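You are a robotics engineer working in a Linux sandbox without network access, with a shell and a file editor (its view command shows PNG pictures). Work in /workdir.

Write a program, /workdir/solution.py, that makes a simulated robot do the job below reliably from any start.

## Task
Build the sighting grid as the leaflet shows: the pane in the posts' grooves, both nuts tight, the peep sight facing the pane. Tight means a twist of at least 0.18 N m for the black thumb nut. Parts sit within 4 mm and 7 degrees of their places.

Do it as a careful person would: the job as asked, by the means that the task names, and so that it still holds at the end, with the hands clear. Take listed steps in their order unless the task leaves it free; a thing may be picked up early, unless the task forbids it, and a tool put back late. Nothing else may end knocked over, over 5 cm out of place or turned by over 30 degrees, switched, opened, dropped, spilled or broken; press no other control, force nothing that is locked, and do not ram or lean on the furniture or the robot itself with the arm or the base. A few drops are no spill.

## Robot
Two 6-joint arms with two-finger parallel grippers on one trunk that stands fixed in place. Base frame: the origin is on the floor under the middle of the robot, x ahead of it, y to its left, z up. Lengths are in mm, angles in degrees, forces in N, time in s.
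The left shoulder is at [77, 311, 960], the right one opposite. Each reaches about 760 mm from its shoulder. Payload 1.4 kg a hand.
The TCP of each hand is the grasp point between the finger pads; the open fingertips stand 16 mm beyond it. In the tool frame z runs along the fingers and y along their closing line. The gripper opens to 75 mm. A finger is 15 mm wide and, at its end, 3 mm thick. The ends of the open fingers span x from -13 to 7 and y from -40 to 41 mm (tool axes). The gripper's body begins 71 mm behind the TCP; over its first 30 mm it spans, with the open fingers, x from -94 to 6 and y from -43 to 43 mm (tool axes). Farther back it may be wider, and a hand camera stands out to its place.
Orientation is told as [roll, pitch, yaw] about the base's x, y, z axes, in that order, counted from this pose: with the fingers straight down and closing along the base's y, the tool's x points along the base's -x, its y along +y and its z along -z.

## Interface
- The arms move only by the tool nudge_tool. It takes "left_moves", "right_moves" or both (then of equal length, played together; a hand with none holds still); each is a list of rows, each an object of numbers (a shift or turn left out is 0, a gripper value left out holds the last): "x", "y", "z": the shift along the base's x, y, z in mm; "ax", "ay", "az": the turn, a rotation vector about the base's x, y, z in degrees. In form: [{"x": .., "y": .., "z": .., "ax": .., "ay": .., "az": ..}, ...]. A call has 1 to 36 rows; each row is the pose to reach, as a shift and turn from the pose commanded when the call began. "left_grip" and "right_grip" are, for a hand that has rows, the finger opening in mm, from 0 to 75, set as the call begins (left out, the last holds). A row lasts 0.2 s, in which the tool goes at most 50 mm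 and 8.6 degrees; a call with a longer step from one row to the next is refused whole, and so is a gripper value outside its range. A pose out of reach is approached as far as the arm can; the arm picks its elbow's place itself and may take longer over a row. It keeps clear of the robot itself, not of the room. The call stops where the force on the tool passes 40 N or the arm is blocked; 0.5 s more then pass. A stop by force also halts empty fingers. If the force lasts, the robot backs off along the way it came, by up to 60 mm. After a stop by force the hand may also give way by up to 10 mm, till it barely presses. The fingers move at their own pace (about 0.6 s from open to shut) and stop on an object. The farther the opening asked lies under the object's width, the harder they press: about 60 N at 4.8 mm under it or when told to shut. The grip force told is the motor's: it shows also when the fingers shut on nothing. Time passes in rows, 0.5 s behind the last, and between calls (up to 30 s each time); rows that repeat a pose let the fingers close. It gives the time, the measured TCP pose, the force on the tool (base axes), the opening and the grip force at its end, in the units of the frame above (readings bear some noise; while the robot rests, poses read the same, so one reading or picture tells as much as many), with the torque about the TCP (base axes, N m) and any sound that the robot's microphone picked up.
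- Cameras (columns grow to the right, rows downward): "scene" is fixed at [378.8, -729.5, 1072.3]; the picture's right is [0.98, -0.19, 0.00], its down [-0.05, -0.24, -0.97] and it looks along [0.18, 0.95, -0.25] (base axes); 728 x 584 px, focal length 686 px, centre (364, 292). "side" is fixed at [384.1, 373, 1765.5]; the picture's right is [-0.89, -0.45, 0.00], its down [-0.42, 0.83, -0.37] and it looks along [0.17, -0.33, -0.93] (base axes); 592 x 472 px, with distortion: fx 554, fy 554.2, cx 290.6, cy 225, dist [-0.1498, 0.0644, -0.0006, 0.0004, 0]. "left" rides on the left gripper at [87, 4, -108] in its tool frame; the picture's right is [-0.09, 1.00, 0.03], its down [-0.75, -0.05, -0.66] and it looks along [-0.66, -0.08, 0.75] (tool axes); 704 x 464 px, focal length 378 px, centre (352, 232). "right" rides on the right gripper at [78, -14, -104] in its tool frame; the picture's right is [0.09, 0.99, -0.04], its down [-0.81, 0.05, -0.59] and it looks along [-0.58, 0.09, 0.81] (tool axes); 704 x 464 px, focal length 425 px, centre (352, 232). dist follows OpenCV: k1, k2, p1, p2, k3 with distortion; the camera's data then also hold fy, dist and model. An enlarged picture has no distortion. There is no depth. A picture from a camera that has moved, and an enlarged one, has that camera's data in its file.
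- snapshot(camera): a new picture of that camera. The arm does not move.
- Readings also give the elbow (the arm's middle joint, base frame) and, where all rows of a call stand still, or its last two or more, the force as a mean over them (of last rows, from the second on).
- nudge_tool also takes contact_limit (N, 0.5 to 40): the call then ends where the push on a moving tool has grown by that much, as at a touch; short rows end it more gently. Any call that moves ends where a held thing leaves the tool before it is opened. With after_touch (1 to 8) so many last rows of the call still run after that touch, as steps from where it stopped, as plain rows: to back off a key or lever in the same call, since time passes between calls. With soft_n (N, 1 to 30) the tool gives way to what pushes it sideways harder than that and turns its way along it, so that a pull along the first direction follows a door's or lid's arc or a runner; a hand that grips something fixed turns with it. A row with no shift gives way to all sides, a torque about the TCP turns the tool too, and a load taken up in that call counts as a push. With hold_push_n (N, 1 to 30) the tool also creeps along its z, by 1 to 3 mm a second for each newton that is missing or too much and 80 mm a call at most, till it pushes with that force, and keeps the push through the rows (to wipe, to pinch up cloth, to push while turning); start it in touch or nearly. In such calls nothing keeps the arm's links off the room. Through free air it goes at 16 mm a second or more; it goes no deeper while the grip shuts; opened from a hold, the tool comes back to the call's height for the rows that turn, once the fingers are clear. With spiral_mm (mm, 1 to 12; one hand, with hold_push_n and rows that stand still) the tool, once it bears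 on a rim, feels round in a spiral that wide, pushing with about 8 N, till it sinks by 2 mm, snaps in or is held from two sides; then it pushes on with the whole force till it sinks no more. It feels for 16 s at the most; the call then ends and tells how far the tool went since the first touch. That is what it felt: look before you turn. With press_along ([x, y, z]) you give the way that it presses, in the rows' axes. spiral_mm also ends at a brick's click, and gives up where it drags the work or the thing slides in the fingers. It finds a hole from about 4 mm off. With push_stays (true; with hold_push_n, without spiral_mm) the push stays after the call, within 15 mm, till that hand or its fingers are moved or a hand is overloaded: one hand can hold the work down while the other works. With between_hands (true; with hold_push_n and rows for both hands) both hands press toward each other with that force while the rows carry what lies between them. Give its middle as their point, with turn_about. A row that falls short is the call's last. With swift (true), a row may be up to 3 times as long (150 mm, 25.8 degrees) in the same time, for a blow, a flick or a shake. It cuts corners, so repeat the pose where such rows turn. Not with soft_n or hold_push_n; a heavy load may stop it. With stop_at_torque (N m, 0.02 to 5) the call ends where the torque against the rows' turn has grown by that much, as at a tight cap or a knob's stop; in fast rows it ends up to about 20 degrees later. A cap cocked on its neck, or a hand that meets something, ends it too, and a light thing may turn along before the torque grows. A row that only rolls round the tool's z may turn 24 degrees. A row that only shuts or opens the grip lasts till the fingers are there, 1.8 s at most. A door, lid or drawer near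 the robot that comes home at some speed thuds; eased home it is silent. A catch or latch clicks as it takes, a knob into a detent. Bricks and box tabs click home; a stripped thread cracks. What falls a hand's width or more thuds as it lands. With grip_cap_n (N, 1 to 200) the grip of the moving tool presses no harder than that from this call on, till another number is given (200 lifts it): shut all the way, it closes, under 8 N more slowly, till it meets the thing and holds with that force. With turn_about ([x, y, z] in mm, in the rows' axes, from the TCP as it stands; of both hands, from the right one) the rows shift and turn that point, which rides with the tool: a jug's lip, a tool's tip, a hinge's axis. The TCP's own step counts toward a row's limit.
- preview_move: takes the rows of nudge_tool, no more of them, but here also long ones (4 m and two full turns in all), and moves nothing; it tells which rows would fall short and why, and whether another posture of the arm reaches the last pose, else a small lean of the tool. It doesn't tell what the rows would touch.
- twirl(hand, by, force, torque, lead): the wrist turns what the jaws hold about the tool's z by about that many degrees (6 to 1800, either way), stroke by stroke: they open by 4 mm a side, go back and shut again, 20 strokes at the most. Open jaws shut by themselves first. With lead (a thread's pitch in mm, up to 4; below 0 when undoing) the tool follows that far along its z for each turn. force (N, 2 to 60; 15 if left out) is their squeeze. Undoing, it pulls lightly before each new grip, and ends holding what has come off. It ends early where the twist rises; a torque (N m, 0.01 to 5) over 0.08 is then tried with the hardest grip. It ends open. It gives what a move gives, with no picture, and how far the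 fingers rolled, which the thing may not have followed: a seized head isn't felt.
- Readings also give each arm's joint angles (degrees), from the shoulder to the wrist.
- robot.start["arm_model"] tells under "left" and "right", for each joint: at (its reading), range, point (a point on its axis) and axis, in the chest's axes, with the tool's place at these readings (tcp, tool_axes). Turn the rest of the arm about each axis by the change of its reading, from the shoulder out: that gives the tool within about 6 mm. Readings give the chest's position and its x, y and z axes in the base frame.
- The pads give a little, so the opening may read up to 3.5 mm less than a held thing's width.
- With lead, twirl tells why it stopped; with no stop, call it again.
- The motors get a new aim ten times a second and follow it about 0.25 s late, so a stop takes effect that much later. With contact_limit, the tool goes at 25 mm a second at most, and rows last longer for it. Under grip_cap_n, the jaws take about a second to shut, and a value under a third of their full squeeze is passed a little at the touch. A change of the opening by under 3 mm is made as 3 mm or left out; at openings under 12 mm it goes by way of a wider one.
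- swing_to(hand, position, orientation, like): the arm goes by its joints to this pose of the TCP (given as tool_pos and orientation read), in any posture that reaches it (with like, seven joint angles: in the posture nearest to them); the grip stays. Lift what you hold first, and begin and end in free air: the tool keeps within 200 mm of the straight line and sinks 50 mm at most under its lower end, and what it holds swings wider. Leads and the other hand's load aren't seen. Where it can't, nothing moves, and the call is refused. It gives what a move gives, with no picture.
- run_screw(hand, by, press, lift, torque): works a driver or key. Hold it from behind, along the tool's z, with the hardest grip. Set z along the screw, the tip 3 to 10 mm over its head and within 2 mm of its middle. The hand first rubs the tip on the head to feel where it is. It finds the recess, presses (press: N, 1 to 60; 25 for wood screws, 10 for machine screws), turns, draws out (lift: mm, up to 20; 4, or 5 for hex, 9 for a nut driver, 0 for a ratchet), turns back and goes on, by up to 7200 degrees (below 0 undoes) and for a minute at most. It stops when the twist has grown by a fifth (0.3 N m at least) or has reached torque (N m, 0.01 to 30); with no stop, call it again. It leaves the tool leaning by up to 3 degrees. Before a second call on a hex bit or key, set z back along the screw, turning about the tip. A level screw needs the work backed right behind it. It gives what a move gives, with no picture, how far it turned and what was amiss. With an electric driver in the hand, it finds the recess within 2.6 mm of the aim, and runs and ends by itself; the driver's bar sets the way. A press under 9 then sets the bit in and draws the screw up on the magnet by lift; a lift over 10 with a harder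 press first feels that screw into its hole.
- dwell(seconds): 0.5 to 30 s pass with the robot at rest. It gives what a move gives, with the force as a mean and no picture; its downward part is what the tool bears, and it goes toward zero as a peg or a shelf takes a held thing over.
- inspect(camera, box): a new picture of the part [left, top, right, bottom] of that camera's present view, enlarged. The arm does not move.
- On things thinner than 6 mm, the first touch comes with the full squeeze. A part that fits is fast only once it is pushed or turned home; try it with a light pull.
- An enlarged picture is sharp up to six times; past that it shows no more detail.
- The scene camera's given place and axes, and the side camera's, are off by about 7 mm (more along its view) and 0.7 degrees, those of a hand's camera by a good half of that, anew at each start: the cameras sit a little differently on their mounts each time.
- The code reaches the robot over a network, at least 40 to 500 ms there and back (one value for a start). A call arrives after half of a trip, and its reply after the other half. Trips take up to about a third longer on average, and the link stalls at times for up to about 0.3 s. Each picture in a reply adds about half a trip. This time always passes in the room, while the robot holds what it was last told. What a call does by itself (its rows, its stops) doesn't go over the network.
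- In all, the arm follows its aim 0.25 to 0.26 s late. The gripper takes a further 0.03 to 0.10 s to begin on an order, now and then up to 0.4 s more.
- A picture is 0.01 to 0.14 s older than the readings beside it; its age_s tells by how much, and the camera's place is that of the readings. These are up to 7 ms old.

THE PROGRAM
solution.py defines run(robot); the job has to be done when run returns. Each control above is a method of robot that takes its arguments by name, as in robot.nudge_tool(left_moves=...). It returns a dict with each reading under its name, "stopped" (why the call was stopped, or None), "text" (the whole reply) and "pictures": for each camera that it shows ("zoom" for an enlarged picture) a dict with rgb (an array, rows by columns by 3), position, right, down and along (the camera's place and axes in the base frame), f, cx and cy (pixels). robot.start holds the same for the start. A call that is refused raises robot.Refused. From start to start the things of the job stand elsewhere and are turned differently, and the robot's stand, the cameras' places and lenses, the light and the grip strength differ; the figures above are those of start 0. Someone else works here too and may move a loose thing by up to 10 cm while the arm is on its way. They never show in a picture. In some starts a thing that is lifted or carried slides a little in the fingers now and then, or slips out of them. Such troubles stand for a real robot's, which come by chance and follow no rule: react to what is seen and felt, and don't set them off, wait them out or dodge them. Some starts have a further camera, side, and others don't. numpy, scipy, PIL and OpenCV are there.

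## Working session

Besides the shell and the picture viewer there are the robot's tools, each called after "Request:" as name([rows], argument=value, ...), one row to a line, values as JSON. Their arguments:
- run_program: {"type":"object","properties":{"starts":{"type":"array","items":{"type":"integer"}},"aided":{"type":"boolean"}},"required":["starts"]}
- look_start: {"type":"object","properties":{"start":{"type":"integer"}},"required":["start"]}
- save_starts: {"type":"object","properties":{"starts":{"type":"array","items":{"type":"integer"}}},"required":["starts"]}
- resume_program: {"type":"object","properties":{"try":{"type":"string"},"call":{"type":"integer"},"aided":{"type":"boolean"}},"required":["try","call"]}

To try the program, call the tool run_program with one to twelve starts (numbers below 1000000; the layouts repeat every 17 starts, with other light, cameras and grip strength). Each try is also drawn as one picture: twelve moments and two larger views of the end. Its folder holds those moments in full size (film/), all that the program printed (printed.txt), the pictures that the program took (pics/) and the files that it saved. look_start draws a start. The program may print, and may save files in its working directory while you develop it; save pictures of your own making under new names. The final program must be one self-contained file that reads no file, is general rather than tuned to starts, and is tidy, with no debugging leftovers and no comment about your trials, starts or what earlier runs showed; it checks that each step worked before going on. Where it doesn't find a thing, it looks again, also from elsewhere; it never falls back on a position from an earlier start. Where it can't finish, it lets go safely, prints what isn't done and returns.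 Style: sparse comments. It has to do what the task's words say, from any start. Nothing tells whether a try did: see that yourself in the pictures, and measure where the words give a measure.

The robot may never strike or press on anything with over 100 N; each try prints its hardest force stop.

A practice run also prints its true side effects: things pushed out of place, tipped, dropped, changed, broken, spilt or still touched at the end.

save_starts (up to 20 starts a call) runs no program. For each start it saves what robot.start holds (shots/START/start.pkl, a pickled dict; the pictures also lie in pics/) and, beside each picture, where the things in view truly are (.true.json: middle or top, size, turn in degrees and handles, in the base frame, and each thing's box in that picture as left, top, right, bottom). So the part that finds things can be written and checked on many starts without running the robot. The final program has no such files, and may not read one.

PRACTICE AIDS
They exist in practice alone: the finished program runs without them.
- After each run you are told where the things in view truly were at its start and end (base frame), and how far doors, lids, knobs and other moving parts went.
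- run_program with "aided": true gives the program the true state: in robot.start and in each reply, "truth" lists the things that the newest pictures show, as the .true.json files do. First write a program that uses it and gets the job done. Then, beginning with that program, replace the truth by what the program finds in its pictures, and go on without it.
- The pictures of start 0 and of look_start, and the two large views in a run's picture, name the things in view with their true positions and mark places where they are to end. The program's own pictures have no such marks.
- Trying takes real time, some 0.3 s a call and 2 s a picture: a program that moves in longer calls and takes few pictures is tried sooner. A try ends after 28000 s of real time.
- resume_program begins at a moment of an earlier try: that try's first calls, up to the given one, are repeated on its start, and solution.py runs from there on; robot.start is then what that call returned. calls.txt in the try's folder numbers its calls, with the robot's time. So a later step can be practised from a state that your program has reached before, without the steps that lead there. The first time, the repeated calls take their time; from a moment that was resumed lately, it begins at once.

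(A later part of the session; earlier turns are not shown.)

```bash
cd /workdir && cat src/65_search.py src/70_plan.py
```

```text
AREA = np.array([[150, -620], [870, 620]])


def ground(area, step, z):
    return np.mgrid[area[0][0]:area[1][0]:step, area[0][1]:area[1][1]:step, z:z + 0.5][..., 0].transpose(1, 2, 0)


class View:
    """The colours of a picture, judged against the green of the table, to be looked up for points in the room."""

    STEP = 3

    def __init__(self, world, picture, backdrop=()):
        self.picture, self.eye, self.maps = picture, world.eye(picture), {}
        with world.recalled(picture):
            solids, round_ones = world.blockers(picture.camera)
        solids += [(thing.shape, thing.T, 1.0) for thing in world.things if thing not in backdrop]
        self.open = 1 - cv2.dilate(self.cover(solids, round_ones), np.ones((5, 5)))
        r, g, b = cv2.split(np.log(cv2.GaussianBlur(np.float32(picture.rgb), (0, 0), 1) + 6))
        tones = np.dstack([r - g, g - b, g, self.open])
        table = self.sample(tones, ground([[280, -620], [620, 620]], 8, world.table.place[2]))
        table = table[table[..., 3] > 0] if table[..., 3].sum() > 100 else tones.reshape(-1, 4)
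        self.tones = np.float16(tones - np.median(table[table[:, 0] <= np.percentile(table[:, 0], 45)], 0))[..., :3]
        self.glare = picture.rgb.min(2) > 225

    def cover(self, solids, round_ones=np.zeros((0, 4))):
        rays = self.picture.rays(self.STEP)
        covered = hidden(self.eye[:3, 3], apply(self.eye, 3000 * rays.reshape(-1, 3)), solids, round_ones)
        width, height = self.picture.size
        return np.float32(covered).reshape(rays.shape[:2]).repeat(self.STEP, 0).repeat(self.STEP, 1)[:height, :width]

    def sample(self, image, points):
        """The image at the points, and 0 for those out of view."""
        local = apply(np.float32(inv(self.eye)), np.float32(points).reshape(-1, 3))
        scale = np.float32(self.picture.f) / np.maximum(local[:, 2], 1e-3)
        u, v = (np.clip(local[:, k] * scale + np.float32(self.picture.centre[k] + 0.5), 0, image.shape[1 - k] - 1).astype(int)
                for k in (0, 1))
        image[[0, -1]] = image[:, [0, -1]] = 0
        return image[v, u].reshape(points.shape[:-1] + image.shape[2:])

    def colour(self, name):
        """How much each pixel has a colour. Whatever isn't green has a little of all the others."""
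        red, yellow, light = cv2.split(np.float32(self.tones))
        margins = {"green": (0.11 + 0.45 * np.maximum(yellow, 0) - red, 0.32 - yellow, (light + 1.5) / 4, 0.5 - self.glare),
                   "white": (0.08 - yellow, (light + 0.6) / 4),
                   "black": (-0.04 - yellow, (-0.1 - light) / 4),
                   "wood": (yellow + 0.3 * red - 0.1, (light + 1.3) / 4),
                   "brass": (yellow - 0.2, yellow - 0.8 * red)}
        green, own = (np.clip(0.5 + np.minimum.reduce(margins[key]) / 0.08, 0, 1) for key in ("green", name))
        return green if name == "green" else (1 - green) * (0.35 + 0.65 * own)

    def shows(self, colour, points):
        """For each point, how much it shows a colour and whether it is seen at all, both from 0 to 10."""
        if colour not in self.maps:
            self.maps[colour] = np.uint8(np.dstack([self.colour(colour) * self.open, self.open]) * 10 + 0.5)
        return self.sample(self.maps[colour], points)


def share(views, colour, points):
    """For each set of points, the share of those seen that have a colour."""
    total = sum(view.shows(colour, points) for view in views).mean(-2)
    return total[..., 0] / (total[..., 1] + 1.2 * np.sqrt(len(views)))


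def suits(views, shape, T):
    """How well the colours in and round a part suit poses that differ only by a shift."""
    low, high = (extreme(shape.corners @ T[0, :3, :3].T, axis=0) for extreme in (np.min, np.max))
    score = share(views, shape.colour, apply(T, shape.core))
    good = score > 0.38
    level = np.sort(np.argsort(np.abs(T[0, 2, :3]))[:2])
    corners = square(*np.ptp(shape.corners, axis=0)[level] + 8 + 0.7 * min(high[2] - low[2], 30)) @ np.eye(3)[level]
    around = apply(T[good], shape.middle + np.linspace(corners, np.roll(corners, 1, 0), 7)[1:].reshape(-1, 3))
    for part, berth in shape.berths:
        score[good] += share(views, part.colour, apply(T[good] @ berth, part.core)) / len(shape.berths)
    score[good] *= 0.15 + share(views, "green", around)
    return score * good


def guesses(views, shape, floor, area=AREA, taken=None):
    """Places on the table whose colours suit a part, best first, each with its score and its likeliest poses."""
    step = np.clip(np.sort(np.ptp(shape.corners, axis=0))[1] / 5, 4, 14)
    spots = ground(area, step, floor).reshape(-1, 3)
    if taken:
        spots = spots[taken.distance(spots + 10 * UP) > 5]
    likely = share(views, shape.colour, spots[:, None] + np.outer((8, 18), UP))
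    spots = spots[np.argsort(-likely)[:np.clip((likely > 0.33).sum(), 1, 6000)]]
    places, turns = [], [upright(0, 0, 0, np.arange(0, period or 0.1, min(1.3 * step / shape.radius, np.pi / 8))) @ rest
                         for rest, period in shape.rests]
    scores = [np.stack([suits(views, shape, pose(spots) @ turn) for turn in each], 1) for each in turns]
    best = np.hstack(scores).max(1)
    while best.max() > 0.2 and len(places) < 14:
        near = np.flatnonzero(norm(spots - spots[best.argmax()]) < max(25, 0.5 * shape.radius))
        counts = [2] * 3 if shape.radius > 50 else [8, 4, 4]
        places.append((best.max(), [pose(spots[near[score[near, k].argmax()]]) @ each[k]
                                    for score, each, count in zip(scores, turns, counts)
                                    for k in np.argsort(-score[near].max(0))[:count]]))
        best[near] = 0
    return places


class Finder:
    """Finds things in a set of wide pictures."""

    def __init__(self, world, pictures):
        self.world, self.pictures = world, pictures

    def views(self, backdrop=()):
        return [View(self.world, picture, backdrop) for picture in self.pictures]

    def register(self):
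        """Fits the cameras' poses to all things that are known."""
        world = self.world
        for picture in sorted(self.pictures, key=lambda p: -sum(map(len, world.outlines([p], world.things)))):
            with world.recalled(picture):
                world.fit([picture], *world.things, least=0.3)
        world.fit(self.pictures, *world.things)

    def first(self, thing):
        """Finds a large thing picture by picture, while the cameras' poses are still rough."""
        world, start = self.world, self.world.belief.state()
        seen = [(score, poses[0], view) for view in self.views()
                for score, poses in guesses([view], thing.shape, world.table.place[2])[:2]]
        seen.sort(key=lambda guess: -guess[0])

        def near(T):
            return [i for i, (_, B, _) in enumerate(seen)
                    if norm(B[:3, 3] - T[:3, 3]) < 110 and abs(wrap(yaw_of(B) - yaw_of(T), np.pi)) < 0.3]

        while seen:
            group = max((near(T) for _, T, _ in seen), key=lambda group: sum(seen[i][0] ** 3 for i in group))
            world.put(thing, seen[group[0]][1], spread((100, 100, 0), (0, 0, 30)))
            for _, T, view in (seen[i] for i in group[:8]):
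                before = world.belief.state()
                with world.recalled(view.picture) as camera:
                    T = camera.T @ inv(view.eye) @ T
                    thing.confine(camera, T @ upright(0, 0, 0, np.pi * (T[:3, 0] @ thing.T[:3, 0] < 0)), spread(15, (20, 20, 8)))
                    if world.fit([view.picture], thing) < 0.4:
                        world.belief.restore(before)
            if world.turn_right(self.pictures, thing, 2) > 1:
                self.register()
                return True
            world.belief.restore(start)
            seen = [guess for i, guess in enumerate(seen) if i not in group]
        return False

    def places(self, thing, area=AREA):
        """Where on the table a thing may be."""
        world = self.world
        world.forget(thing)
        taken = Boxes([(other.T, *box) for other in world.things for box in other.shape.boxes])
        return guesses(self.views(), thing.shape, world.table.place[2], area, taken)

    def find(self, thing, area=AREA):
        """Looks for a thing that lies on the table."""
        world, turn = self.world, min(400 / thing.shape.radius, 12)
        for _, poses in self.places(thing, area)[:10]:
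            if world.choose(self.pictures, thing, poses, spread((5, 5, 0), (0, 0, turn)), 0.38, 0.55):
                return True
        return False

    def among(self, thing, seats):
        """Looks for a part in the seats where it may stand."""
        world, shape = self.world, thing.shape
        world.forget(thing)
        for seat in seats:
            host, T = seat.hosts[0], seat.where()
            if share(self.views(seat.hosts + [host.parent]), shape.colour, apply(T, shape.core)) > 0.5:
                if world.choose(self.pictures, thing, [T], spread(1, (2, 2, 8 if shape is POST else 2)), 0.3, 1, seat.holder):
                    thing.seat = seat
                    return True
        return False


class Clutter:
    """What else stands on the table: columns that rise as long as no view shows the table through them."""

    CELL = 8.0

    def __init__(self, world, views):
        self.floor = world.table.place[2]
        cells = ground(AREA, self.CELL, self.floor)[:, :, None] + np.outer(np.arange(44) * self.CELL, UP)
        green, other = np.zeros((2,) + cells.shape[:3], np.uint8)
        for view in views:
            table = view.colour("green")
            seen = view.sample(np.uint8(np.dstack([cv2.erode(table, np.ones((5, 5))) > 0.5, (table < 0.5) * view.open])), cells)
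            green += seen[..., 0]
            other += seen[..., 1]
        on_table = np.maximum.accumulate(ndimage.maximum_filter1d(green[..., 0] > other[..., 0], 15, 1))
        on_table = ndimage.minimum_filter1d(on_table, 3, 0)
        self.room = ndimage.distance_transform_edt(on_table & (green[..., 0] >= other[..., 0])) * self.CELL
        solid = np.minimum.accumulate((other > 8 * green)[..., 1:], 2) & on_table[..., None]
        # Wide things that show no top are the leaflets, which lean back.
        leaning = ndimage.binary_opening(solid[..., 24], np.ones((7, 1)))
        solid &= np.arange(solid.shape[2]) < np.where(leaning, 2 + 1.8 * np.cumsum(leaning, 0), np.inf)[..., None]
        solid &= solid[..., 2:3]
        self.gap = np.float32(ndimage.distance_transform_edt(~np.dstack([solid[..., :1], solid])) - 0.3) * self.CELL

    def distance(self, points):
        index = (points.reshape(-1, 3) - (*AREA[0], self.floor)).T / self.CELL
        return ndimage.map_coordinates(self.gap, index, order=1, cval=100).reshape(points.shape[:-1])
class Space:
    """The room that one arm has among the things, the clutter and the rest of the robot."""

    def __init__(self, world, arm, without=(), alone=False, planned=()):
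        self.arm, self.floor, self.clutter = arm, world.table.place[2], world.clutter
        boxes = [(np.eye(4), *box) for box in TRUNK.boxes]
        self.trunk = Boxes(boxes)
        boxes += [(thing.T, *box) for thing in world.things if thing is not arm.load and thing not in without
                  for box in thing.shape.boxes]
        self.boxes = Boxes(boxes + list(planned))
        other = world.other(arm)
        self.others = None if alone else np.c_[other.body(other.q, other.opening)]
        self.load = None
        if arm.load and arm.load not in without:
            self.load = apply(arm.load.local, arm.load.shape.sketch)

    def gap(self, points):
        gap = np.minimum(self.boxes.distance(points), points[..., 2] - self.floor)
        if self.clutter:
            gap = np.minimum(gap, self.clutter.distance(points))
        if self.others is not None:
            near = cdist(points.reshape(-1, 3), self.others[:, :3]) - self.others[:, 3]
            gap = np.minimum(gap, near.min(1).reshape(gap.shape) - 12)
        return gap

    def clearance(self, q, opening):
        arm = self.arm
        centres, radii = arm.body(q, opening)
        gaps = [(self.gap(centres[:, 4:]) - radii[4:]).min(1), norm(centres[:, :9] - centres[:, -1:]).min(1) - 60]
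        # The robot keeps off its trunk by its own readings, which differ from the true angles.
        hand = arm.hand(opening)
        as_read = apply(arm.chain.forward(q + arm.joints.read - arm.q), hand[:, :3])
        gaps.append((self.trunk.distance(as_read) - hand[:, 3]).min(1) - 6)
        if self.load is not None:
            points = apply(arm.forward(q), self.load)
            gaps += [self.gap(points).min(1), norm(centres[:, :7, None] - points[:, None]).min((1, 2)) - 55]
        return np.min(gaps, 0)

    def route(self, goal, rng):
        """A path of joint angles from where the arm is, or None."""
        arm, ends = self.arm, np.array([self.arm.q, goal])
        at_ends = self.clearance(ends, arm.opening)
        scale = np.array([450, 450, 380, 270, 220, 110])

        def free(a, b, margin):
            q = np.linspace(a, b, 2 + int(norm((b - a) * scale) / 14))
            needed = np.minimum((at_ends - 1.5 + 0.12 * norm((q[:, None] - ends) * scale)).min(1), margin)
            return all((self.clearance(q[k::3], arm.opening) >= needed[k::3]).all() for k in range(min(3, len(q))))

        for margin in (24, 12):
            if free(*ends, margin):
                return ends[1:]
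            trees = [[[end]] for end in ends]
            for attempt in range(160):
                tree, other = trees[attempt % 2], trees[1 - attempt % 2]
                path = tree[rng.integers(len(tree))] if attempt > 20 else tree[0]
                blend = path[-1] + (other[0][0] - path[-1]) * rng.random() ** 2 * 0.6
                step = np.r_[0, 0, rng.uniform(20, 180), 0, 0, 0] + rng.normal(size=6) * spread(10 + attempt / 2, 6 + attempt / 8)
                q = np.clip(arm.inverse(moved(arm.forward(blend), step))[0], arm.chain.low + 0.06, arm.chain.high - 0.06)
                q[2] = max(q[2], arm.chain.bend + 20 * DEG)
                if not free(path[-1], q, margin):
                    continue
                tree.append(path + [q])
                for rest in sorted(other, key=lambda p: norm(np.diff(p + [q], axis=0) * scale).sum())[:5]:
                    if free(q, rest[-1], margin):
                        whole = tree[-1] + rest[::-1]
                        return np.array(whole[::-1] if attempt % 2 else whole)[1:]
        return None


class Boxes:
    def __init__(self, boxes):
        frames = inv(np.array([T @ pose((low + high) / 2) for T, low, high in boxes]))
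        self.turn, self.shift = np.float32(frames[:, :3, :3].transpose(2, 1, 0).reshape(3, -1)), np.float32(frames[:, :3, 3].T)
        self.half = np.float32([(high - low) / 2 for _, low, high in boxes]).T

    def distance(self, points):
        local = (np.float32(points).reshape(-1, 3) @ self.turn).reshape(-1, *self.half.shape) + self.shift
        beyond = np.maximum(np.abs(local) - self.half, 0)
        return np.sqrt((beyond * beyond).sum(1).min(1)).reshape(points.shape[:-1])


PINCH = np.array([-2.0, 0.0, 8.0])


def grasp(x, z, azimuth, tilt, reach=np.inf):
    """The tool's pose in a thing's frame when the fingertips go down to z, and at most reach past its middle."""
    R = rot(1, -tilt) @ FINGERS_DOWN
    tip = (FINGER_SLOPE[:4] - PINCH) @ R.T
    back = np.sign(tilt) * max((np.sign(tilt) * tip[:, 0]).max() - reach, 0)
    return upright(x, 0, z - tip[:, 2].min(), azimuth) @ pose((-back, 0, 0), R) @ pose(-PINCH)


class Handling:
    """How a kind of part is held. Shallow grasps serve to stand a lying part up."""

    def __init__(self, width, opening, force, depth, azimuths, sites=(0,), steepest=75, may_lie=False):
        self.width, self.opening, self.force = width, opening, force
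        tilts = [(tilt * DEG, np.inf) for tilt in range(-45, steepest + 1, 5)]
        tilts += [(tilt * DEG, width / 2 - 3) for tilt in np.arange(-90, 91, 7.5) if may_lie and abs(tilt) > 25]
        ways = [(x, depth, 2 * np.pi * k / azimuths, *tilt) for x in sites for k in range(azimuths) for tilt in tilts]
        self.grasps = np.array([grasp(*way) for way in ways])
        self.costs = np.array([(x / 60) ** 2 + 0.2 * (tilt - 0.6) ** 2 + 1.5 * np.isfinite(reach) for x, _, _, tilt, reach in ways])

    def also_upside_down(self, height):
        self.grasps = np.vstack([self.grasps, pose((0, 0, height), rot(0, np.pi)) @ self.grasps])
        self.costs = np.r_[self.costs, self.costs + 0.5]
        return self


HANDLING = {POST: Handling(24, 48, 40, 98, 4, may_lie=True),
            PANE: Handling(3, 26, 30, 90, 2, (-45, -25, 0, 25, 45), 85),
            RAIL: Handling(24, 46, 40, 3, 2, (-45, -25, 0, 25, 45)),
            NUT: Handling(26, 46, 25, 3.5, 12, steepest=50, may_lie=True).also_upside_down(NUT_HEIGHT),
            STEM: Handling(18, 42, 25, 22, 4, may_lie=True),
            PEEP: Handling(18, 42, 25, 3.5, 4, steepest=50, may_lie=True)}


def backed_off(T, distance):
    return shifted(T, unit(0.5 * UP - T[..., :3, 2]) * distance)


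def strain(arm, T):
    """Joint angles for tool poses, and how awkward they are; infinite out of reach."""
    q, room = arm.inverse(T)
    elbow = np.maximum(q[..., 2] - arm.chain.bend, 0.01)
    cost = (35 * DEG / elbow) ** 2 + np.exp(-np.maximum(room, 0) / (5 * DEG)) * 3 + (q[..., 4] / (65 * DEG)) ** 4
    return q, np.where(room > 2.5 * DEG, cost, np.inf)


def rate(space, shape, T, lift):
    """The cost of each grasp for taking or leaving a part at T, lifting it straight by lift."""
    how = HANDLING[shape]
    tool = T @ how.grasps
    q, cost = strain(space.arm, np.stack([tool, shifted(tool, lift * UP), backed_off(tool, 25), backed_off(tool, 50)], 1))
    cost = np.where((tool[:, 2, 2] < 0.1) & (np.abs(tool[:, 2, 1]) < 0.3), cost @ [0.45, 0.45, 0.05, 0.05], np.inf)
    good = np.isfinite(cost)
    if good.any():
        gap = space.clearance(q[good].reshape(-1, 6), how.opening).reshape(-1, 4).min(1)
        hand = space.arm.hand(how.width + 6)
        own = Boxes([(np.eye(4), *box) for box in shape.boxes]).distance(apply(how.grasps[good], hand[:, :3])) - hand[:, 3]
        cost[good] += np.where(np.minimum(gap, own.min(1)) > 1.5, 2 * np.exp(-np.maximum(gap, 0) / 3), np.inf)
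    return cost
```

```bash
cd /workdir && cat src/75_seats.py src/78_choice.py src/80_work.py
```

```text
class Seat:
    """Where a part can stay. It goes in straight down by depth, with its ends at +-reach along its x."""

    def __init__(self, shape, hosts, where, depth=0.0, reach=0.0, play=1.0):
        self.shape, self.hosts, self.where = shape, hosts, where
        self.depth, self.reach, self.play = depth, reach, play

    @property
    def holder(self):
        """What a part in this seat moves with."""
        return self.hosts[0] if len(self.hosts) == 1 else self.hosts[0].parent

    def above(self, height):
        """The part's pose when it is this high over the mouth."""
        T = self.where()
        return shifted(T, (self.depth + height) * (T[:3, 2] if self.hosts else UP))

    def poses(self):
        """All the poses in which the part fills the seat."""
        return self.where() @ upright(0, 0, 0, np.arange(0, 6.28, self.shape.period or np.pi / 6))


def spot(shape, table, T):
    local = inv(table.T) @ T
    return Seat(shape, [], lambda: table.T @ local)


def berth(host, index, yaw=0.0):
    shape, local = host.shape.berths[index]
    depth = host.shape.corners[:, 2].max() - local[2, 3]
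    return Seat(shape, [host], lambda: host.T @ local @ upright(0, 0, 0, yaw), depth, *((8, 1.0) if shape is POST else (65, 0.5)))


def socket(shape, base, x, y, yaw=0.0):
    return Seat(shape, [base], lambda: base.T @ upright(x, y, BASE_TOP - TENON, yaw), TENON, 8, 0.7)


def across(posts, mouth, depth):
    """The level pose midway between the posts at a height of theirs, lowered by depth."""
    a, b = (at(post.T, mouth) for post in posts)
    return upright(*((a + b) / 2 - depth * UP), np.arctan2(b[1] - a[1], b[0] - a[0]))


def grooves(posts):
    depth = POST_TOP - TENON
    return Seat(PANE, posts, lambda: across(posts, (9, 0, POST_TOP), depth), depth, 65, 0.35)


def studs(posts):
    depth = STUD_TOP - POST_TOP
    return Seat(RAIL, posts, lambda: across(posts, (0, 0, STUD_TOP), depth), depth, POST_X, 0.55)


def stud(post):
    top = POST_TOP + RAIL_HEIGHT
    return Seat(NUT, [post], lambda: post.T @ pose((0, 0, top)), STUD_TOP - top, 0, 0.5)


def pin(stem, base):
    def where():
        quarters = np.round(yaw_of(inv(stem.T) @ base.T) / (np.pi / 2))
        return stem.T @ upright(0, 0, STEM_TOP, quarters * np.pi / 2)
    return Seat(PEEP, [stem], where, PIN_TOP - STEM_TOP, 4, 0.6)
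class Move:
    """One arm takes a thing with a grasp and leaves it in a seat, turned like target."""

    def __init__(self, cost, arm, thing, grip, seat, target):
        self.cost, self.arm, self.thing, self.grip, self.seat = cost, arm, thing, grip, seat
        self.turn = inv(seat.where()) @ target

    @property
    def target(self):
        return self.seat.where() @ self.turn


def lift_for(thing):
    return 16 + max(thing.seat.depth if thing.seat else 0, 12)


class Choice:
    """The ways in which the two arms can move one thing."""

    REGRASP = 2.5

    def __init__(self, world, thing, failed=(), planned=()):
        self.world, self.thing, self.how = world, thing, HANDLING[thing.shape]
        self.spaces = [Space(world, arm, [thing], True, planned) for arm in world.arms]
        self.own = np.tile(self.how.costs, (2, 1))
        for move in failed:
            if move.thing is thing:
                apart = norm((self.how.grasps - move.grip)[:, :3].reshape(-1, 12) / np.tile((0.3, 0.3, 0.3, 30), 3))
                self.own[world.arms.index(move.arm)] += 0.2 + 0.8 * np.exp(-apart ** 2)
        self.taking = 0.5 * self.costs(thing.T, lift_for(thing)) + self.own

    def costs(self, T, lift):
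        return np.array([rate(space, self.thing.shape, T, lift) for space in self.spaces])

    def best(self, ends, leaving):
        """The cheapest move to one of the ends (seat, pose), with the costs of leaving the thing there."""
        total = self.taking + leaving
        end, arm, grip = np.unravel_index(total.argmin(), total.shape)
        return Move(total.min(), self.world.arms[arm], self.thing, self.how.grasps[grip], *ends[end])

    def spots(self, rests):
        """Seats on free parts of the table within easy reach."""
        world, shape = self.world, self.thing.shape
        cells = ground(AREA, world.clutter.CELL, world.table.place[2])
        room = np.minimum(world.clutter.room, self.spaces[0].boxes.distance(cells + 10 * UP)) - shape.radius
        seats = []
        for wish in ((340, 0), (340, 170), (340, -170), (320, 320), (320, -320)):
            cost = np.where(room > 12, norm(cells[..., :2] - wish) + 3 * np.maximum(55 - room, 0), np.inf)
            if cost.min() < 300:
                cell = cells[np.unravel_index(cost.argmin(), cost.shape)]
                seats += [spot(shape, world.table, upright(*cell, yaw) @ rest)
                          for rest, period in rests for yaw in np.arange(0, period or 0.1, np.pi / 6)]
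        return seats

    def aside(self):
        """The best move to a free spot."""
        ends = [(seat, T) for seat in self.spots(self.thing.shape.rests[:1]) for T in seat.poses()]
        return self.best(ends, np.array([self.costs(T, 28) for _, T in ends])) if ends else None

    def toward(self, seat, stopovers=None):
        """The move into a seat, or with stopovers the first of several if that is much easier."""
        ends = [(seat, T) for T in seat.poses()]
        direct = np.array([self.costs(T, seat.depth + 10) for _, T in ends])
        if stopovers is None:
            return self.best(ends, direct)
        shape = self.thing.shape
        rests = [rest for rest in shape.rests if tilt_of(self.thing.T) > 0.5 or tilt_of(rest[0]) < 0.5]
        stops = [(stop, T) for stop in stopovers + self.spots(rests) for T in stop.poses()]
        if not stops:
            return self.best(ends, direct)
        there = np.array([0.5 * self.costs(T, stop.depth + 20) for stop, T in stops])
        leaving = direct
        for _ in range(3):
            onward = (there + self.own + leaving.min(0)).min((1, 2))
            leaving = np.vstack([direct, there + self.REGRASP + onward[:, None, None]])
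        return self.best(ends + stops, leaving)
def gazes(eyes, point, rng):
    """Poses of a hand camera, rolled at random, that show a point beyond the fingertips."""
    along = unit(point - eyes)
    right = unit(np.cross(along, UP))
    R = np.stack([right, np.cross(along, right), along], -1)
    return pose(eyes, R @ rot(2, rng.uniform(0, 2 * np.pi, len(eyes))) @ rot(0, -16 * DEG))


class Worker:
    """Looks at things, takes them and sets them down."""

    def __init__(self, robot):
        self.world = World(robot)
        self.rng = self.world.rng

    def travel(self, arm, q, opening=None):
        if opening is not None and abs(opening - arm.grip) > 1:
            arm.jaws(opening)
        path = Space(self.world, arm).route(q, self.rng)
        if path is None:
            raise Setback(f"the {arm.side} arm finds no free way")
        arm.glide(path)

    def park(self, arm):
        q = np.array([-35 * arm.chain.sense[0], 6, 90, 84, 0, 0]) * DEG
        if norm(arm.q - q) > 5 * DEG:
            self.travel(arm, q)

    def watch(self, arm, point, busy):
        """Points the idle hand's camera at a point, clear of the other arm's postures in busy."""
        world, count = self.world, 3000
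        centres, radii = world.other(arm).body(busy, 50)
        taken = np.c_[centres.reshape(-1, 3), np.tile(radii, len(busy))]
        hiding = np.c_[centres[-1], radii + 12]
        eyes = arm.chain.root + self.rng.uniform((60, -260, -60), (450, 260, 220), (count, 3))
        T = np.concatenate([[arm.camera.T], gazes(eyes, point, self.rng)])
        q, cost = strain(arm, T @ inv(arm.camera.local))
        local, along = at(inv(T), point), unit(point - T[:, :3, 3])
        cost += norm(local) / 200 + 0.3 * norm(q - arm.q) + 1.5 * np.abs(along[:, 1]) + 6 * (along[:, 2] + 0.55) ** 2
        cost[0] -= 1
        good = np.flatnonzero(np.isfinite(cost) & arm.view.holds(arm.view.project(local), 60) & (local[:, 1] < 0))
        space = Space(world, arm)
        sights = np.linspace(point - 45 * along[good], T[good, :3, 3], 50)
        cost[good] += 3 * (space.boxes.distance(sights).min(0) < 15)
        best = np.inf, None
        for i in good[np.argsort(cost[good])]:
            if cost[i] > best[0]:
                break
            centres, radii = arm.body(q[i], 75)
            apart = (cdist(centres, taken[:, :3]) - radii[:, None] - taken[:, 3]).min()
            cost[i] += 4 * behind_balls(T[i, :3, 3], point[None], hiding)[0]
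            cost[i] += 2 * behind_balls(world.cameras["scene"].place, point[None], np.c_[centres, radii + 45])[0]
            if cost[i] < best[0] and apart > 70 and space.clearance(q[i:i + 1], 75)[0] > 35:
                best = cost[i], i
        if best[1] is None:
            self.park(arm)
        elif best[1]:
            self.travel(arm, q[best[1]], 75)
        world.locate(arm.side)

    def pick(self, arm, thing, G, lift):
        world, how = self.world, HANDLING[thing.shape]
        self.travel(arm, arm.inverse(backed_off(thing.T @ G, 50))[0], how.opening)
        picture = world.locate(arm.side)
        world.fit([picture], *arm.fingers.values())
        if world.fit([picture], thing) < 0.3:
            raise Setback(f"the {thing.name} is not where it was")
        arm.slide(backed_off(thing.T @ G, 22))
        arm.slide(backed_off(thing.T @ G, 1))
        world.fit([world.snapshot(arm.side)], thing)
        goal = thing.T @ G
        arm.inch(goal, PINCH, axes_of(goal).T / spread((2, 1, 2), 2)[:, None], 6)
        trace("at grasp", axes_of(goal).T @ arm.error(goal, PINCH) / U6)
        arm.jaws(0, how.force)
        trace("opening", arm.opening, arm.reply[arm.side + "_gripper_force"])
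        if not -4 < arm.opening - how.width < 2.5:
            raise Setback(f"the fingers missed the {thing.name}")
        thing.attach(arm.tool)
        arm.load = thing
        arm.slide(shifted(arm.T, lift * UP), 8)
        thing.loosen(spread((1.5, 2, 1.5), (2, 2.5, 2)), arm.T @ pose(PINCH))
        thing.confine(arm.tool, arm.T @ inv(G), spread((9, 0.3, 9), (0.6, 9, 0.6)), arm.T @ pose(PINCH))
        world.fit([world.snapshot(arm.side)], thing)
        trace("in hand", step_between(pose(PINCH), thing.local @ G @ pose(PINCH)) / U6, arm.opening)

    def goal(self, arm, seat, height):
        """The tool's pose that holds its load this high over a seat's mouth."""
        T, period = seat.above(height), seat.shape.period
        turn = yaw_of(inv(T) @ arm.load.T)
        return T @ upright(0, 0, 0, turn - wrap(turn, period) if period else turn) @ inv(arm.load.local)

    def heights(self, thing, seat):
        """How high the two ends of a part are over a seat's mouth."""
        return apply(inv(seat.above(0)) @ thing.T, np.outer((-1, 1), (seat.reach, 0, 0)))[:, 2]

    def look_at_seat(self, arm, thing, seat):
        mouth = seat.above(5)
        spots = [at(mouth, (x, 0, 0)) for x in ((-seat.reach, seat.reach) if seat.reach > 30 else (0,))]
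        pictures = [self.world.snapshot(arm.side)]
        pictures += [self.world.zoom(camera, mouth[:3, 3], 70 + 1.6 * seat.reach) for camera in self.world.fixed]
        pictures += [self.world.zoom(self.world.other(arm).side, spot, 80) for spot in spots]
        return [self.world.fit([p for p in pictures if p], t) for t in (*seat.hosts, thing)]

    def aim(self, arm, seat):
        """Brings the load onto the arc along which the shoulder alone lowers it into the mouth."""
        thing, tip = arm.load, arm.load.local[:3, 3]
        rows = [np.eye(6)[3:] / (2 * DEG)]
        for x in (-seat.reach, seat.reach):
            end = at(thing.T, (x, 0, 0))
            way, skew = arm.joints.jacobian(end)[:3, 1], np.eye(3)
            skew[:2, 2] = -way[:2] / way[2]
            rows.append(skew @ lever(end - thing.place)[:3] / np.sqrt(2) / np.array([[seat.play], [seat.play], [2.2]]))
        weights, goal = np.vstack(rows), self.goal(arm, seat, 0)
        swing = arm.joints.jacobian(goal[:3, 3])[:, 1]
        goal = moved(goal, swing * 3.0 / swing[2])
        aimed = norm(weights @ arm.error(goal, tip)) < 1.25
        trace(" aim", norm(weights @ arm.error(goal, tip)), arm.error(goal, tip) / U6, "doubt", thing.doubt(seat.hosts[0], thing.place) / U6)
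        if not aimed:
            arm.inch(goal, tip, weights)
        return aimed

    def lower(self, arm, seat):
        """Lets the shoulder sink until the load is in the mouth or rests on its rim."""
        for _ in range(4):
            height = self.heights(arm.load, seat).max()
            trace(" lower", self.heights(arm.load, seat), arm.error(self.goal(arm, seat, 0), arm.load.local[:3, 3]) / U6)
            if height < -1.5:
                return
            arm.pulse(np.eye(6)[1] * (height + 2.5) / -arm.joints.jacobian(arm.load.place)[2, 1], free=False)

    def insert(self, arm, seat):
        thing = arm.load
        for attempt in range(6):
            thing.loosen(spread(0.5, 0.7), arm.T @ pose(PINCH))
            self.look_at_seat(arm, thing, seat)
            if attempt == 0:
                arm.slide(self.goal(arm, seat, 5), 6)
            for _ in range(4):
                if self.aim(arm, seat):
                    break
                self.look_at_seat(arm, thing, seat)
            self.lower(arm, seat)
            arm.slide(self.goal(arm, seat, -8), 3)
            trace(" entered", self.heights(thing, seat))
            thing.loosen(spread(0.5, 1), arm.T @ pose(PINCH))
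            for host in seat.hosts:
                self.unsettle(host)
            self.look_at_seat(arm, thing, seat)
            trace(" seen", self.heights(thing, seat), step_between(seat.above(0), thing.T) / U6)
            if self.heights(thing, seat).max() < -2.5:
                return
            arm.slide(self.goal(arm, seat, 5), 6)
            for host in seat.hosts:
                self.unsettle(host)
        raise Setback(f"the {thing.name} doesn't go in")

    def unsettle(self, thing):
        """Allows for what a touch may have done to a thing."""
        if thing.parent is self.world.table:
            thing.loosen(spread((1, 1, 0), (0, 0, 0.5)))
        else:
            thing.loosen(spread((0.3, 0.3, 0.1), (0.8, 0.8, 1.5)))
            self.unsettle(thing.parent)

    def push_home(self, arm, seat):
        for _ in range(3):
            arm.slide(self.goal(arm, seat, -seat.depth - 2), 8)
            trace(" home", self.heights(arm.load, seat) + seat.depth, arm.error(self.goal(arm, seat, -seat.depth), arm.load.local[:3, 3]) / U6)
            if self.heights(arm.load, seat).max() < 1.5 - seat.depth:
                return

    def release(self, arm):
        thing, arm.load = arm.load, None
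        thing.attach(self.world.table)
        arm.jaws(HANDLING[thing.shape].opening)
        arm.slide(backed_off(arm.T, 50))
```

```bash
cd /workdir && cat exp/dbg.py exp/e13.py exp/e16.py off.py tmp/d2.py tmp/p3.py
```

```text
import pickle, time
np.set_printoptions(precision=2, suppress=True, linewidth=200)
U6 = spread(1, 1)
DBG = dict(n=0, draw=True, dump=True, seen={}, t0=time.time(), log=None)
def trace(*a):
    if DBG['log'] is None: DBG['log'] = open('trace.txt', 'w')
    print('%5.0f' % (time.time()-DBG['t0']), *a, file=DBG['log'], flush=True)
class Dump(pickle.Pickler):
    def persistent_id(self, o):
        if isinstance(o, (type, Shape)):
            for k, v in list(globals().items())+[('FINGERS[%d]' % s, f) for s, f in FINGERS.items()]:
                if v is o: return k
        if o is DBG.get('robot') and o is not None: return 'None'
        if isinstance(o, Picture):
            if not hasattr(o, 'saved'):
                DBG['p'] = DBG.get('p', 0)+1; o.saved = 'p%04d' % DBG['p']
                pickle.dump({k: v for k, v in o.__dict__.items() if k in ('camera', 'f', 'centre', 'rgb', 'bend', 'size', 'told')}, open(DBG['dir']+o.saved, 'wb'))
            return 'load_picture(where+"%s")' % o.saved
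def load_picture(f):
    p = Picture.__new__(Picture); p.__dict__.update(pickle.load(open(f, 'rb'))); return p
def load_dump(where, name):
    class L(pickle.Unpickler):
        def persistent_load(self, k): return eval(k, globals(), dict(where=where))
    return L(open(where+name, 'rb')).load()
def dump(name, w, *rest):
    if w.robot is None: return
    import os
    DBG['robot'] = w.robot; DBG['dir'] = 'dump/'; os.makedirs('dump', exist_ok=True)
    with open('dump/'+name, 'wb') as f: Dump(f).dump((w, *rest))
def _evidence(self, width, f=Outline.evidence):
    DBG['seen'][id(self)] = self; return f(self, width)
def _fit(world, pictures, *things, f=World.fit, **k):
    DBG['n'] += 1; DBG['seen'] = {}; T0 = things[0].T if things else None
    if DBG['dump']: dump('fit%03d' % DBG['n'], world, pictures, things)
    r = f(world, pictures, *things, **k); outlines = list(DBG['seen'].values())
    if not things: return r
    if len(things) > 3: trace('  fit', DBG['n'], 'all', pictures[0].camera, ' '.join('%s %.2f' % (o.thing.name[-4:], o.quality) for o in outlines))
    else: trace('  fit', DBG['n'], things[0].name[-5:], ' '.join('%s:%d/%.2f' % (o.picture.camera[:2], len(o), o.quality) for o in outlines), (step_between(T0, things[0].T)/U6).round(1))
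    for o in outlines if DBG['draw'] else ():
        p = o.picture
        if not hasattr(p, 'drawn'): p.drawn = p.rgb[..., ::-1].copy(); p.file = 'fit%03d_%s_%d.jpg' % (DBG['n'], p.camera, pictures.index(p))
        for u, v in o.pixels: cv2.circle(p.drawn, (int(u*16), int(v*16)), 12, (255, 0, 255), -1, 16, 4)
        if world.robot: cv2.imwrite(p.file, p.drawn)
    return r
def _glide(a, path, speed=28., *r, f=Arm.glide, **k):
    q0 = a.q; f(a, path, speed, *r, **k)
    with open('glides.pkl', 'ab') as h: pickle.dump((a.side, q0, np.array(path), a.q, speed, a.drag.copy(), a.joints.weight(a.q)), h)
def _read(a, r, f=Arm.read):
    x = [l for l in r.get('text', '').split('\n') if l and not l.startswith(('left_', 'right_', 'chest', 'clock', 'right joints', 'left joints'))]
    if x and r is not getattr(a, 'reply', r): trace('TEXT', x)
    f(a, r)
Outline.evidence, World.fit, Arm.glide, Arm.read = _evidence, _fit, _glide, _read
KIND={'grid frame base':BASE,'grooved post':POST,'grid pane':PANE,'top rail':RAIL,'sight stem':STEM,'peep sight':PEEP,'black thumb nut':NUT,'post holder':HOLDER,'pane holder':STAND}
def from_truth(world, truth):
    z = [t for t in truth if t['name']=='grid frame base'][0]['foot_top_z'][0]
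    world.table.local = pose((0, 0, z)); world.belief.P[world.table.span, world.table.span] *= .001
    for t in truth:
        if t['name'] in KIND and not any(x.name==t['name'] and norm(x.place[:2]-t['centre'][:2])<15 for x in world.things):
            k = KIND[t['name']]; loose = k in (POST, PANE)
            world.put(Thing(t['name'], k, world.table), upright(*t['centre'][:2], t['foot_top_z'][0] if loose else z, t['yaw']*DEG), spread((1.5, 1.5, .5), (2, 2, 1)) if loose else spread((.6, .6, 0), (0, 0, .6 if k.period else 0)))
def aided(robot):
    W = Worker(robot); w = W.world; tr = robot.start['truth']
    for a in w.arms: w.fit([a.view], *a.fingers.values())
    for a in w.arms: a.glide([np.array([35 if a.side=='left' else -35, 6, 90, 84, 0, 0])*DEG])
    pics = []
    for c in w.cameras:
        r = robot.snapshot(camera=c); tr = tr + r['truth']; pics.append(Picture(c, r['pictures'][c]))
    from_truth(w, tr)
    w.clutter = Boxes([(upright(*t['centre'], t['yaw']*DEG), -np.array(t['size'])/2, np.array(t['size'])/2) for t in tr if t['name'] not in KIND and t['name'] != 'leaflet'])
    for p in pics[:len(w.fixed)]:
        for t in sorted(w.things, key=lambda t: -t.shape.radius): w.fit([p], t)
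    for p in pics[len(w.fixed):]: w.fit([p], *w.things)
    return W, w, lambda s: [t for t in w.things if t.shape is s]
def keep(p, name):
    cv2.imwrite(name+'.png', p.rgb[..., ::-1]); return p
def choose(W, things, seat):
    w = W.world; res = []
    for t in things:
        H = HANDLING[t.shape]; n = 24 if t.shape is NUT else round(2*np.pi/t.shape.period)
        for a in w.arms:
            S = Space(w, a, [t], True); Q = seat.where()@pose(R=rot(2, np.arange(n)*2*np.pi/n))
            if t.shape is NUT: c1 = rate(S, t.shape, Q[0], H.grasps, seat.depth+10).reshape(24, -1); c1 = np.array([np.roll(c1, -j, 0).ravel() for j in range(24)])
            else: c1 = rate(S, t.shape, Q[:, None], H.grasps, seat.depth+10)
            c = .5*rate(S, t.shape, t.T, H.grasps, 30)+c1+H.costs; j = np.unravel_index(c.argmin(), c.shape)
            res.append((c[j], a, t, H.grasps[j[1]], Q[j[0]]))
    return min(res, key=lambda r: r[0])
def bring(W, things, seat):
    c, a, t, G, Q = choose(W, things, seat); things.remove(t); w = W.world
    trace('=====', t.name, a.side, c, 'tilt', np.arctan2(-G[2, 0], -G[2, 2])/DEG)
    busy = a.inverse(np.array([t.T@G, backed_off(t.T@G, 50), Q@G, shifted(Q@G, (seat.depth+20)*UP), backed_off(Q@G, 50)]))[0]
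    W.watch(w.other(a), seat.above(0)[:3, 3], busy)
    W.pick(a, t, G, 32)
    W.travel(a, a.inverse(shifted(Q, (seat.depth+18)*UP)@inv(t.local))[0])
    return a, t
def mount(W, things, seat):
    a, t = bring(W, things, seat)
    W.insert(a, seat); W.push_home(a, seat); home = W.goal(a, seat, -seat.depth)@t.local; W.release(a)
    t.assume(seat.hosts[0] if len(seat.hosts) == 1 else seat.hosts[0].parent, home, spread((.4, .4, .4), (.5, .5, 2)))
    for h in seat.hosts: W.unsettle(h)
    r = W.look_at_seat(a, t, seat); trace('RESULT', t.name, step_between(seat.where(), t.T)/U6, np.array(r))
    return t
def resumed(robot, where):
    """rebuild the worker from the dump 'end' of an earlier run"""
    w = load_dump(where+'dump/', 'end')[0]; w.robot = robot
    for a in w.arms: a.robot = robot
    W = Worker.__new__(Worker); W.world, W.rng = w, w.rng
    return W, w, lambda s: [t for t in w.things if t.shape is s]
def run(robot):
    W, w, g = resumed(robot, '/workdir/runs/024_start1/'); B = g(BASE)[0]
    for a in w.arms: a.anchor(); a.drag *= 0
    post = min(g(POST), key=lambda p: p.place[1]); seat = stud(post)
    a, t = bring(W, g(NUT), seat); o = w.other(a)
    W.insert(a, seat); h = W.heights(t, seat)[0]; W.release(a)
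    t.assume(post, seat.above(h), spread((.5, .5, 1), (1, 1, 0)))
    A = np.arange(-180, 360, 5)*DEG; tilt = 30
    T = t.T@np.array([grasp(0, 5, x, tilt*DEG) for x in A]); q, c = strain(a, T); ok = c < 2.2
    lab, n = ndimage.label(ok); A = A[max((np.flatnonzero(lab == k+1) for k in range(n)), key=len)][1:-1]
    GG = np.array([grasp(0, 4.5, x, tilt*DEG) for x in A[::-1]]); trace('arc', len(A)*5)
    def arc(dz=0): return a.inverse(upright(*t.place+dz*UP, yaw_of(t.T))@GG)[0]
    def truth(r): return [(x['name'][-4:], x['centre'], x['yaw']) for x in r['truth'] if x['name'] in ('black thumb nut', 'top rail') and x['centre'][2] > 800]
    W.travel(a, arc(30)[0]); a.slide(a.forward(arc()[0]))
    for k in range(18):
        stop = False
        try: a.glide(arc(-.5)[1:], turn=7.5, wait=5, settle=0, stop_at_torque=.15, **a.gripping(0, 20))
        except Stopped as e: stop = True
        trace('turned', a.opening, a.error(a.forward(arc()[-1]), PINCH)/U6, a.reply[a.side+'_ft_torque'])
        q = arc(1); i = norm(q-a.q).argmin(); j = len(q)//3 if stop else 0
        a.glide(q[j:i+1][::-1] if i >= j else q[i:j+1], 40, 13, wait=3, settle=1, swift=True, **a.gripping(48))
        trace('back', a.error(a.forward(q[j]), PINCH)/U6, a.reply['clock'])
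        t.loosen(spread((.1, .1, .6), (.2, .2, 0))); W.unsettle(post)
        r = robot.snapshot(camera=a.side); p = Picture(a.side, r['pictures'][a.side]); w.fit([p], t, post, g(RAIL)[0])
        trace('seen', k, W.heights(t, seat)[0].round(2), truth(r))
        if stop and k > 8: break
    a.jaws(0, 50); dump('end', w); trace('CLOCK', a.reply['clock'])
    for F in (8, 0):
        for tau in (.1, .2, .3, .3, .4, .4, .5, .5):
            T = a.T; a.push(np.array([0, 0, -F, 0, 0, -tau]), t.middle)
            trace(F, tau, a.reply[a.side+'_ft_torque'], a.reply[a.side+'_ft_force'], (step_between(T, a.T)/U6).round(1), truth(robot.snapshot(camera=a.side)))
        a.relax()
def run(robot):
    w = World(robot); out = []; t0 = time.time()
    def shot(c):
        r = robot.snapshot(camera=c)
        out.append((c, r['pictures'][c], [(a.reply and {k: v for k, v in a.reply.items() if k not in ('pictures', 'truth')}, a.command) for a in w.arms], r['truth']))
    def go(a, q): a.glide([np.array(q)*DEG*a.chain.sense[[0, 1, 1, 1, 0, 0]]])
    for a in w.arms: go(a, (-35, 6, 90, 84, 0, 0))
    for c in w.fixed: shot(c)
    for a in w.arms:
        for q in [(30, 5, 90, 70, -15, -5), (40, -5, 90, 80, 0, 55), (30, 20, 78, 85, 0, 0), (20, 5, 90, 70, -15, -80), (-15, 0, 95, 80, -10, -60), (-25, -5, 95, 70, 0, -100)]:
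            go(a, q); shot(a.side)
    pickle.dump((robot.start, out), open('survey.pkl', 'wb')); print(round(t0) % 10000, round(time.time()-t0))
exec(open('/workdir/lib.py').read()); exec(open('/workdir/exp/dbg.py').read())
from tl import *
import sys
DBG['log']=sys.stdout; DBG['dump']=False
def ld(run,n):
    return load_dump(glob.glob('/workdir/runs/%s*'%run)[0]+'/dump/','fit%03d'%n if isinstance(n,int) else n)
class R: pass
def survey(i):
    s,out=pickle.load(open(glob.glob(f'/workdir/runs/*_start{i}/survey.pkl')[0],'rb'))
    r=R(); r.start=s; tr=s['truth']+sum((o[3] for o in out),[])
    return r,out,list({(t['name'],tuple(np.round(np.array(t['centre'])/8))):t for t in tr}.values())
def stance(w,o):
    for a,(reply,cmd) in zip(w.arms,o[2]): a.command=cmd; a.read(dict(reply,text=''))
    return Picture(o[0],o[1])
from off import *
DBG['draw']=False
def one(i,side=True):
    DBG['log']=open(f'tmp/d2_{i}.txt','w')
    r,out,tr=survey(i); w=World(r); w.robot=None; t0=time.time()
    for a in w.arms: w.fit([a.view],*a.fingers.values())
    pics=[]
    for o in out:
        p=stance(w,o); p.stances=w.stances
        if side or p.camera!='side': pics.append(p)
    names=['grid frame base','post holder','pane holder','top rail','grooved post','grooved post','grid pane','black thumb nut','black thumb nut','sight stem','peep sight']
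    T=[Thing(n,KIND[n],w.table) for n in names]; st=w.belief.state()
    F=Finder(w,pics); F.first(T[0])
    for t in (T[2],T[1],T[3]): F.find(t)
    F.berth(T[4],T[1]); F.berth(T[5],T[1]); F.berth(T[6],T[2])
    for t in T[4:6]: w.turn_right(pics,t,4)
    P=[(t,inv(w.table.T)@t.T) for t in w.things]; w.belief.restore(st)
    for t,L in P: w.put(t,w.table.T@L,spread((1.5,1.5,0),(0,0,.7)) if t.parent is w.table else spread((1,1,.5),(1,1,2)),t.parent)
    F.register(); small=''
    x=[x for x in tr if x['name']==T[0].name][0]; M=upright(*x['centre'],x['yaw']*DEG)@inv(upright(*T[0].middle,yaw_of(T[0].T)))
    for t in T[7:]: F.find(t)
    t1=time.time(); C=w.clutter=Clutter(w,F.views()); small='%.1f'%(time.time()-t1)
    DBG['dir']='tmp/w/%d_'%i; DBG['robot']=None
    for a in w.arms: a.robot=None
    Dump(open('tmp/w/%d_world'%i,'wb')).dump((w,))
    im=cv2.applyColorMap(np.uint8(np.minimum(C.height*1.2,255)),cv2.COLORMAP_JET); im[C.height<20]=90; im[(C.height<20)&C.bare]=(0,70,0); im=cv2.resize(im,None,fx=4,fy=4,interpolation=0)
    for y in tr:
        if y['name']!='leaflet': cv2.polylines(im,[np.int32((apply(inv(M)@upright(*y['centre'],y['yaw']*DEG),np.c_[square(*y['size'][:2]),np.zeros(4)])[:,:2]-AREA[0])[:,::-1]/2+2)],True,(255,255,255) if y['name'] in KIND else (255,0,255))
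    cv2.imwrite('tmp/w/%02d.png'%i,im[::-1,::-1])
    print(int(norm(T[0].middle-x['centre'])),int(yaw_of(M)/DEG),small,end=' ')
    for t in T: t.local=t.local if t.parent is not w.table else inv(w.table.T)@M@t.T
    line=''
    for t in T:
        c=[x for x in tr if x['name']==t.name]
        if t not in w.things: line+=' %s NONE'%t.name[-4:]; continue
        x=min(c,key=lambda x:norm(t.middle-x['centre']))
        if norm(t.middle-x['centre'])>3 or abs(wrap(yaw_of(t.T)-x['yaw']*DEG,t.shape.period))>.06: line+='|%.0f %.0f%s'%(norm(t.middle-x['centre']),wrap(yaw_of(t.T)-x['yaw']*DEG,t.shape.period or 1e-9)/DEG,'T' if tilt_of(t.T)>.3 else '')
    print(i,line,round(time.time()-t0),flush=True)
for i in SET: one(i,False)
from off import *
DBG['log']=open('/dev/null','w')
def desc(m): 
    T=m.thing.T@m.grip; Q=m.target@m.grip
    return '%.1f %s t%d%s'%(m.cost,m.arm.side[0],np.arctan2(-Q[2,0],-Q[2,2])/DEG+.5,'' if m.thing.shape not in (PANE,RAIL) else ' x%d'%at(m.grip,PINCH)[0])
for i in SET:
    w=load_dump('tmp/w/%d_'%i,'world')[0]; g=lambda s:[t for t in w.things if t.shape is s]; B=g(BASE)[0]; t0=time.time()
    r,out,tr=survey(i); pics=[]
    for o in out[:1]+out[2:]: p=stance(w,o); p.stances=w.stances; pics.append(p)
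    w.clutter=Clutter(w,Finder(w,pics).views())
    for t in w.things: t.seat=None
    out=[]
    for t in g(RAIL)+g(NUT)+g(STEM)+g(PEEP):
        now=Choice(w,t); keep=w.things; w.things=[x for x in keep if x.shape not in (POST,PANE)]
        later=Choice(w,t,planned=[(B.T,np.array([-88,36,0]),np.array([88,60,165]))]); w.things=keep
        if later.taking.min()>now.taking.min()+1:
            m=now.aside(); out.append('ASIDE %s %.1f>%.1f %s'%(t.name[-4:],later.taking.min(),now.taking.min(),desc(m))); w.put(t,m.target,np.zeros(6))
    def do(things,seat,stops=lambda:[]):
        s=''
        for k in range(4):
            C=[Choice(w,t) for t in things]; m=min((c.toward(seat) for c in C),key=lambda m:m.cost)
            if m.cost>5: s+='[%.1f]'%m.cost; m=min((c.toward(seat,stops()) for c in C),key=lambda m:m.cost)
            s+=desc(m)+' '
            if not np.isfinite(m.cost): s+='**pick%s put%s'%(C[0].taking.min(1).round(1),np.min([C[0].costs(T,seat.depth+10).min(1) for T in seat.poses()],0).round(1))
            w.put(m.thing,m.target,np.zeros(6),B); m.thing.seat=m.seat
            if m.seat is seat: break
        out.append(m.thing.name[-4:]+' '+s.strip()); things.remove(m.thing); return m.thing
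    P=g(POST); H=g(HOLDER)[0]; posts=[]
    for x,yaw in ((-POST_X,0),(POST_X,np.pi)):
        posts.append(do(P,socket(POST,B,x,POST_Y,yaw),lambda:[socket(POST,B,x,POST_Y,k*np.pi/2) for k in range(4)]))
    do(g(PANE),grooves(posts)); do(g(RAIL),studs(posts)); N=g(NUT); do(N,stud(posts[0])); do(N,stud(posts[1]))
    stem=do(g(STEM),socket(STEM,B,0,STEM_Y)); do(g(PEEP),pin(stem,B))
    print(i,'|'.join(out),round(time.time()-t0),flush=True)
```

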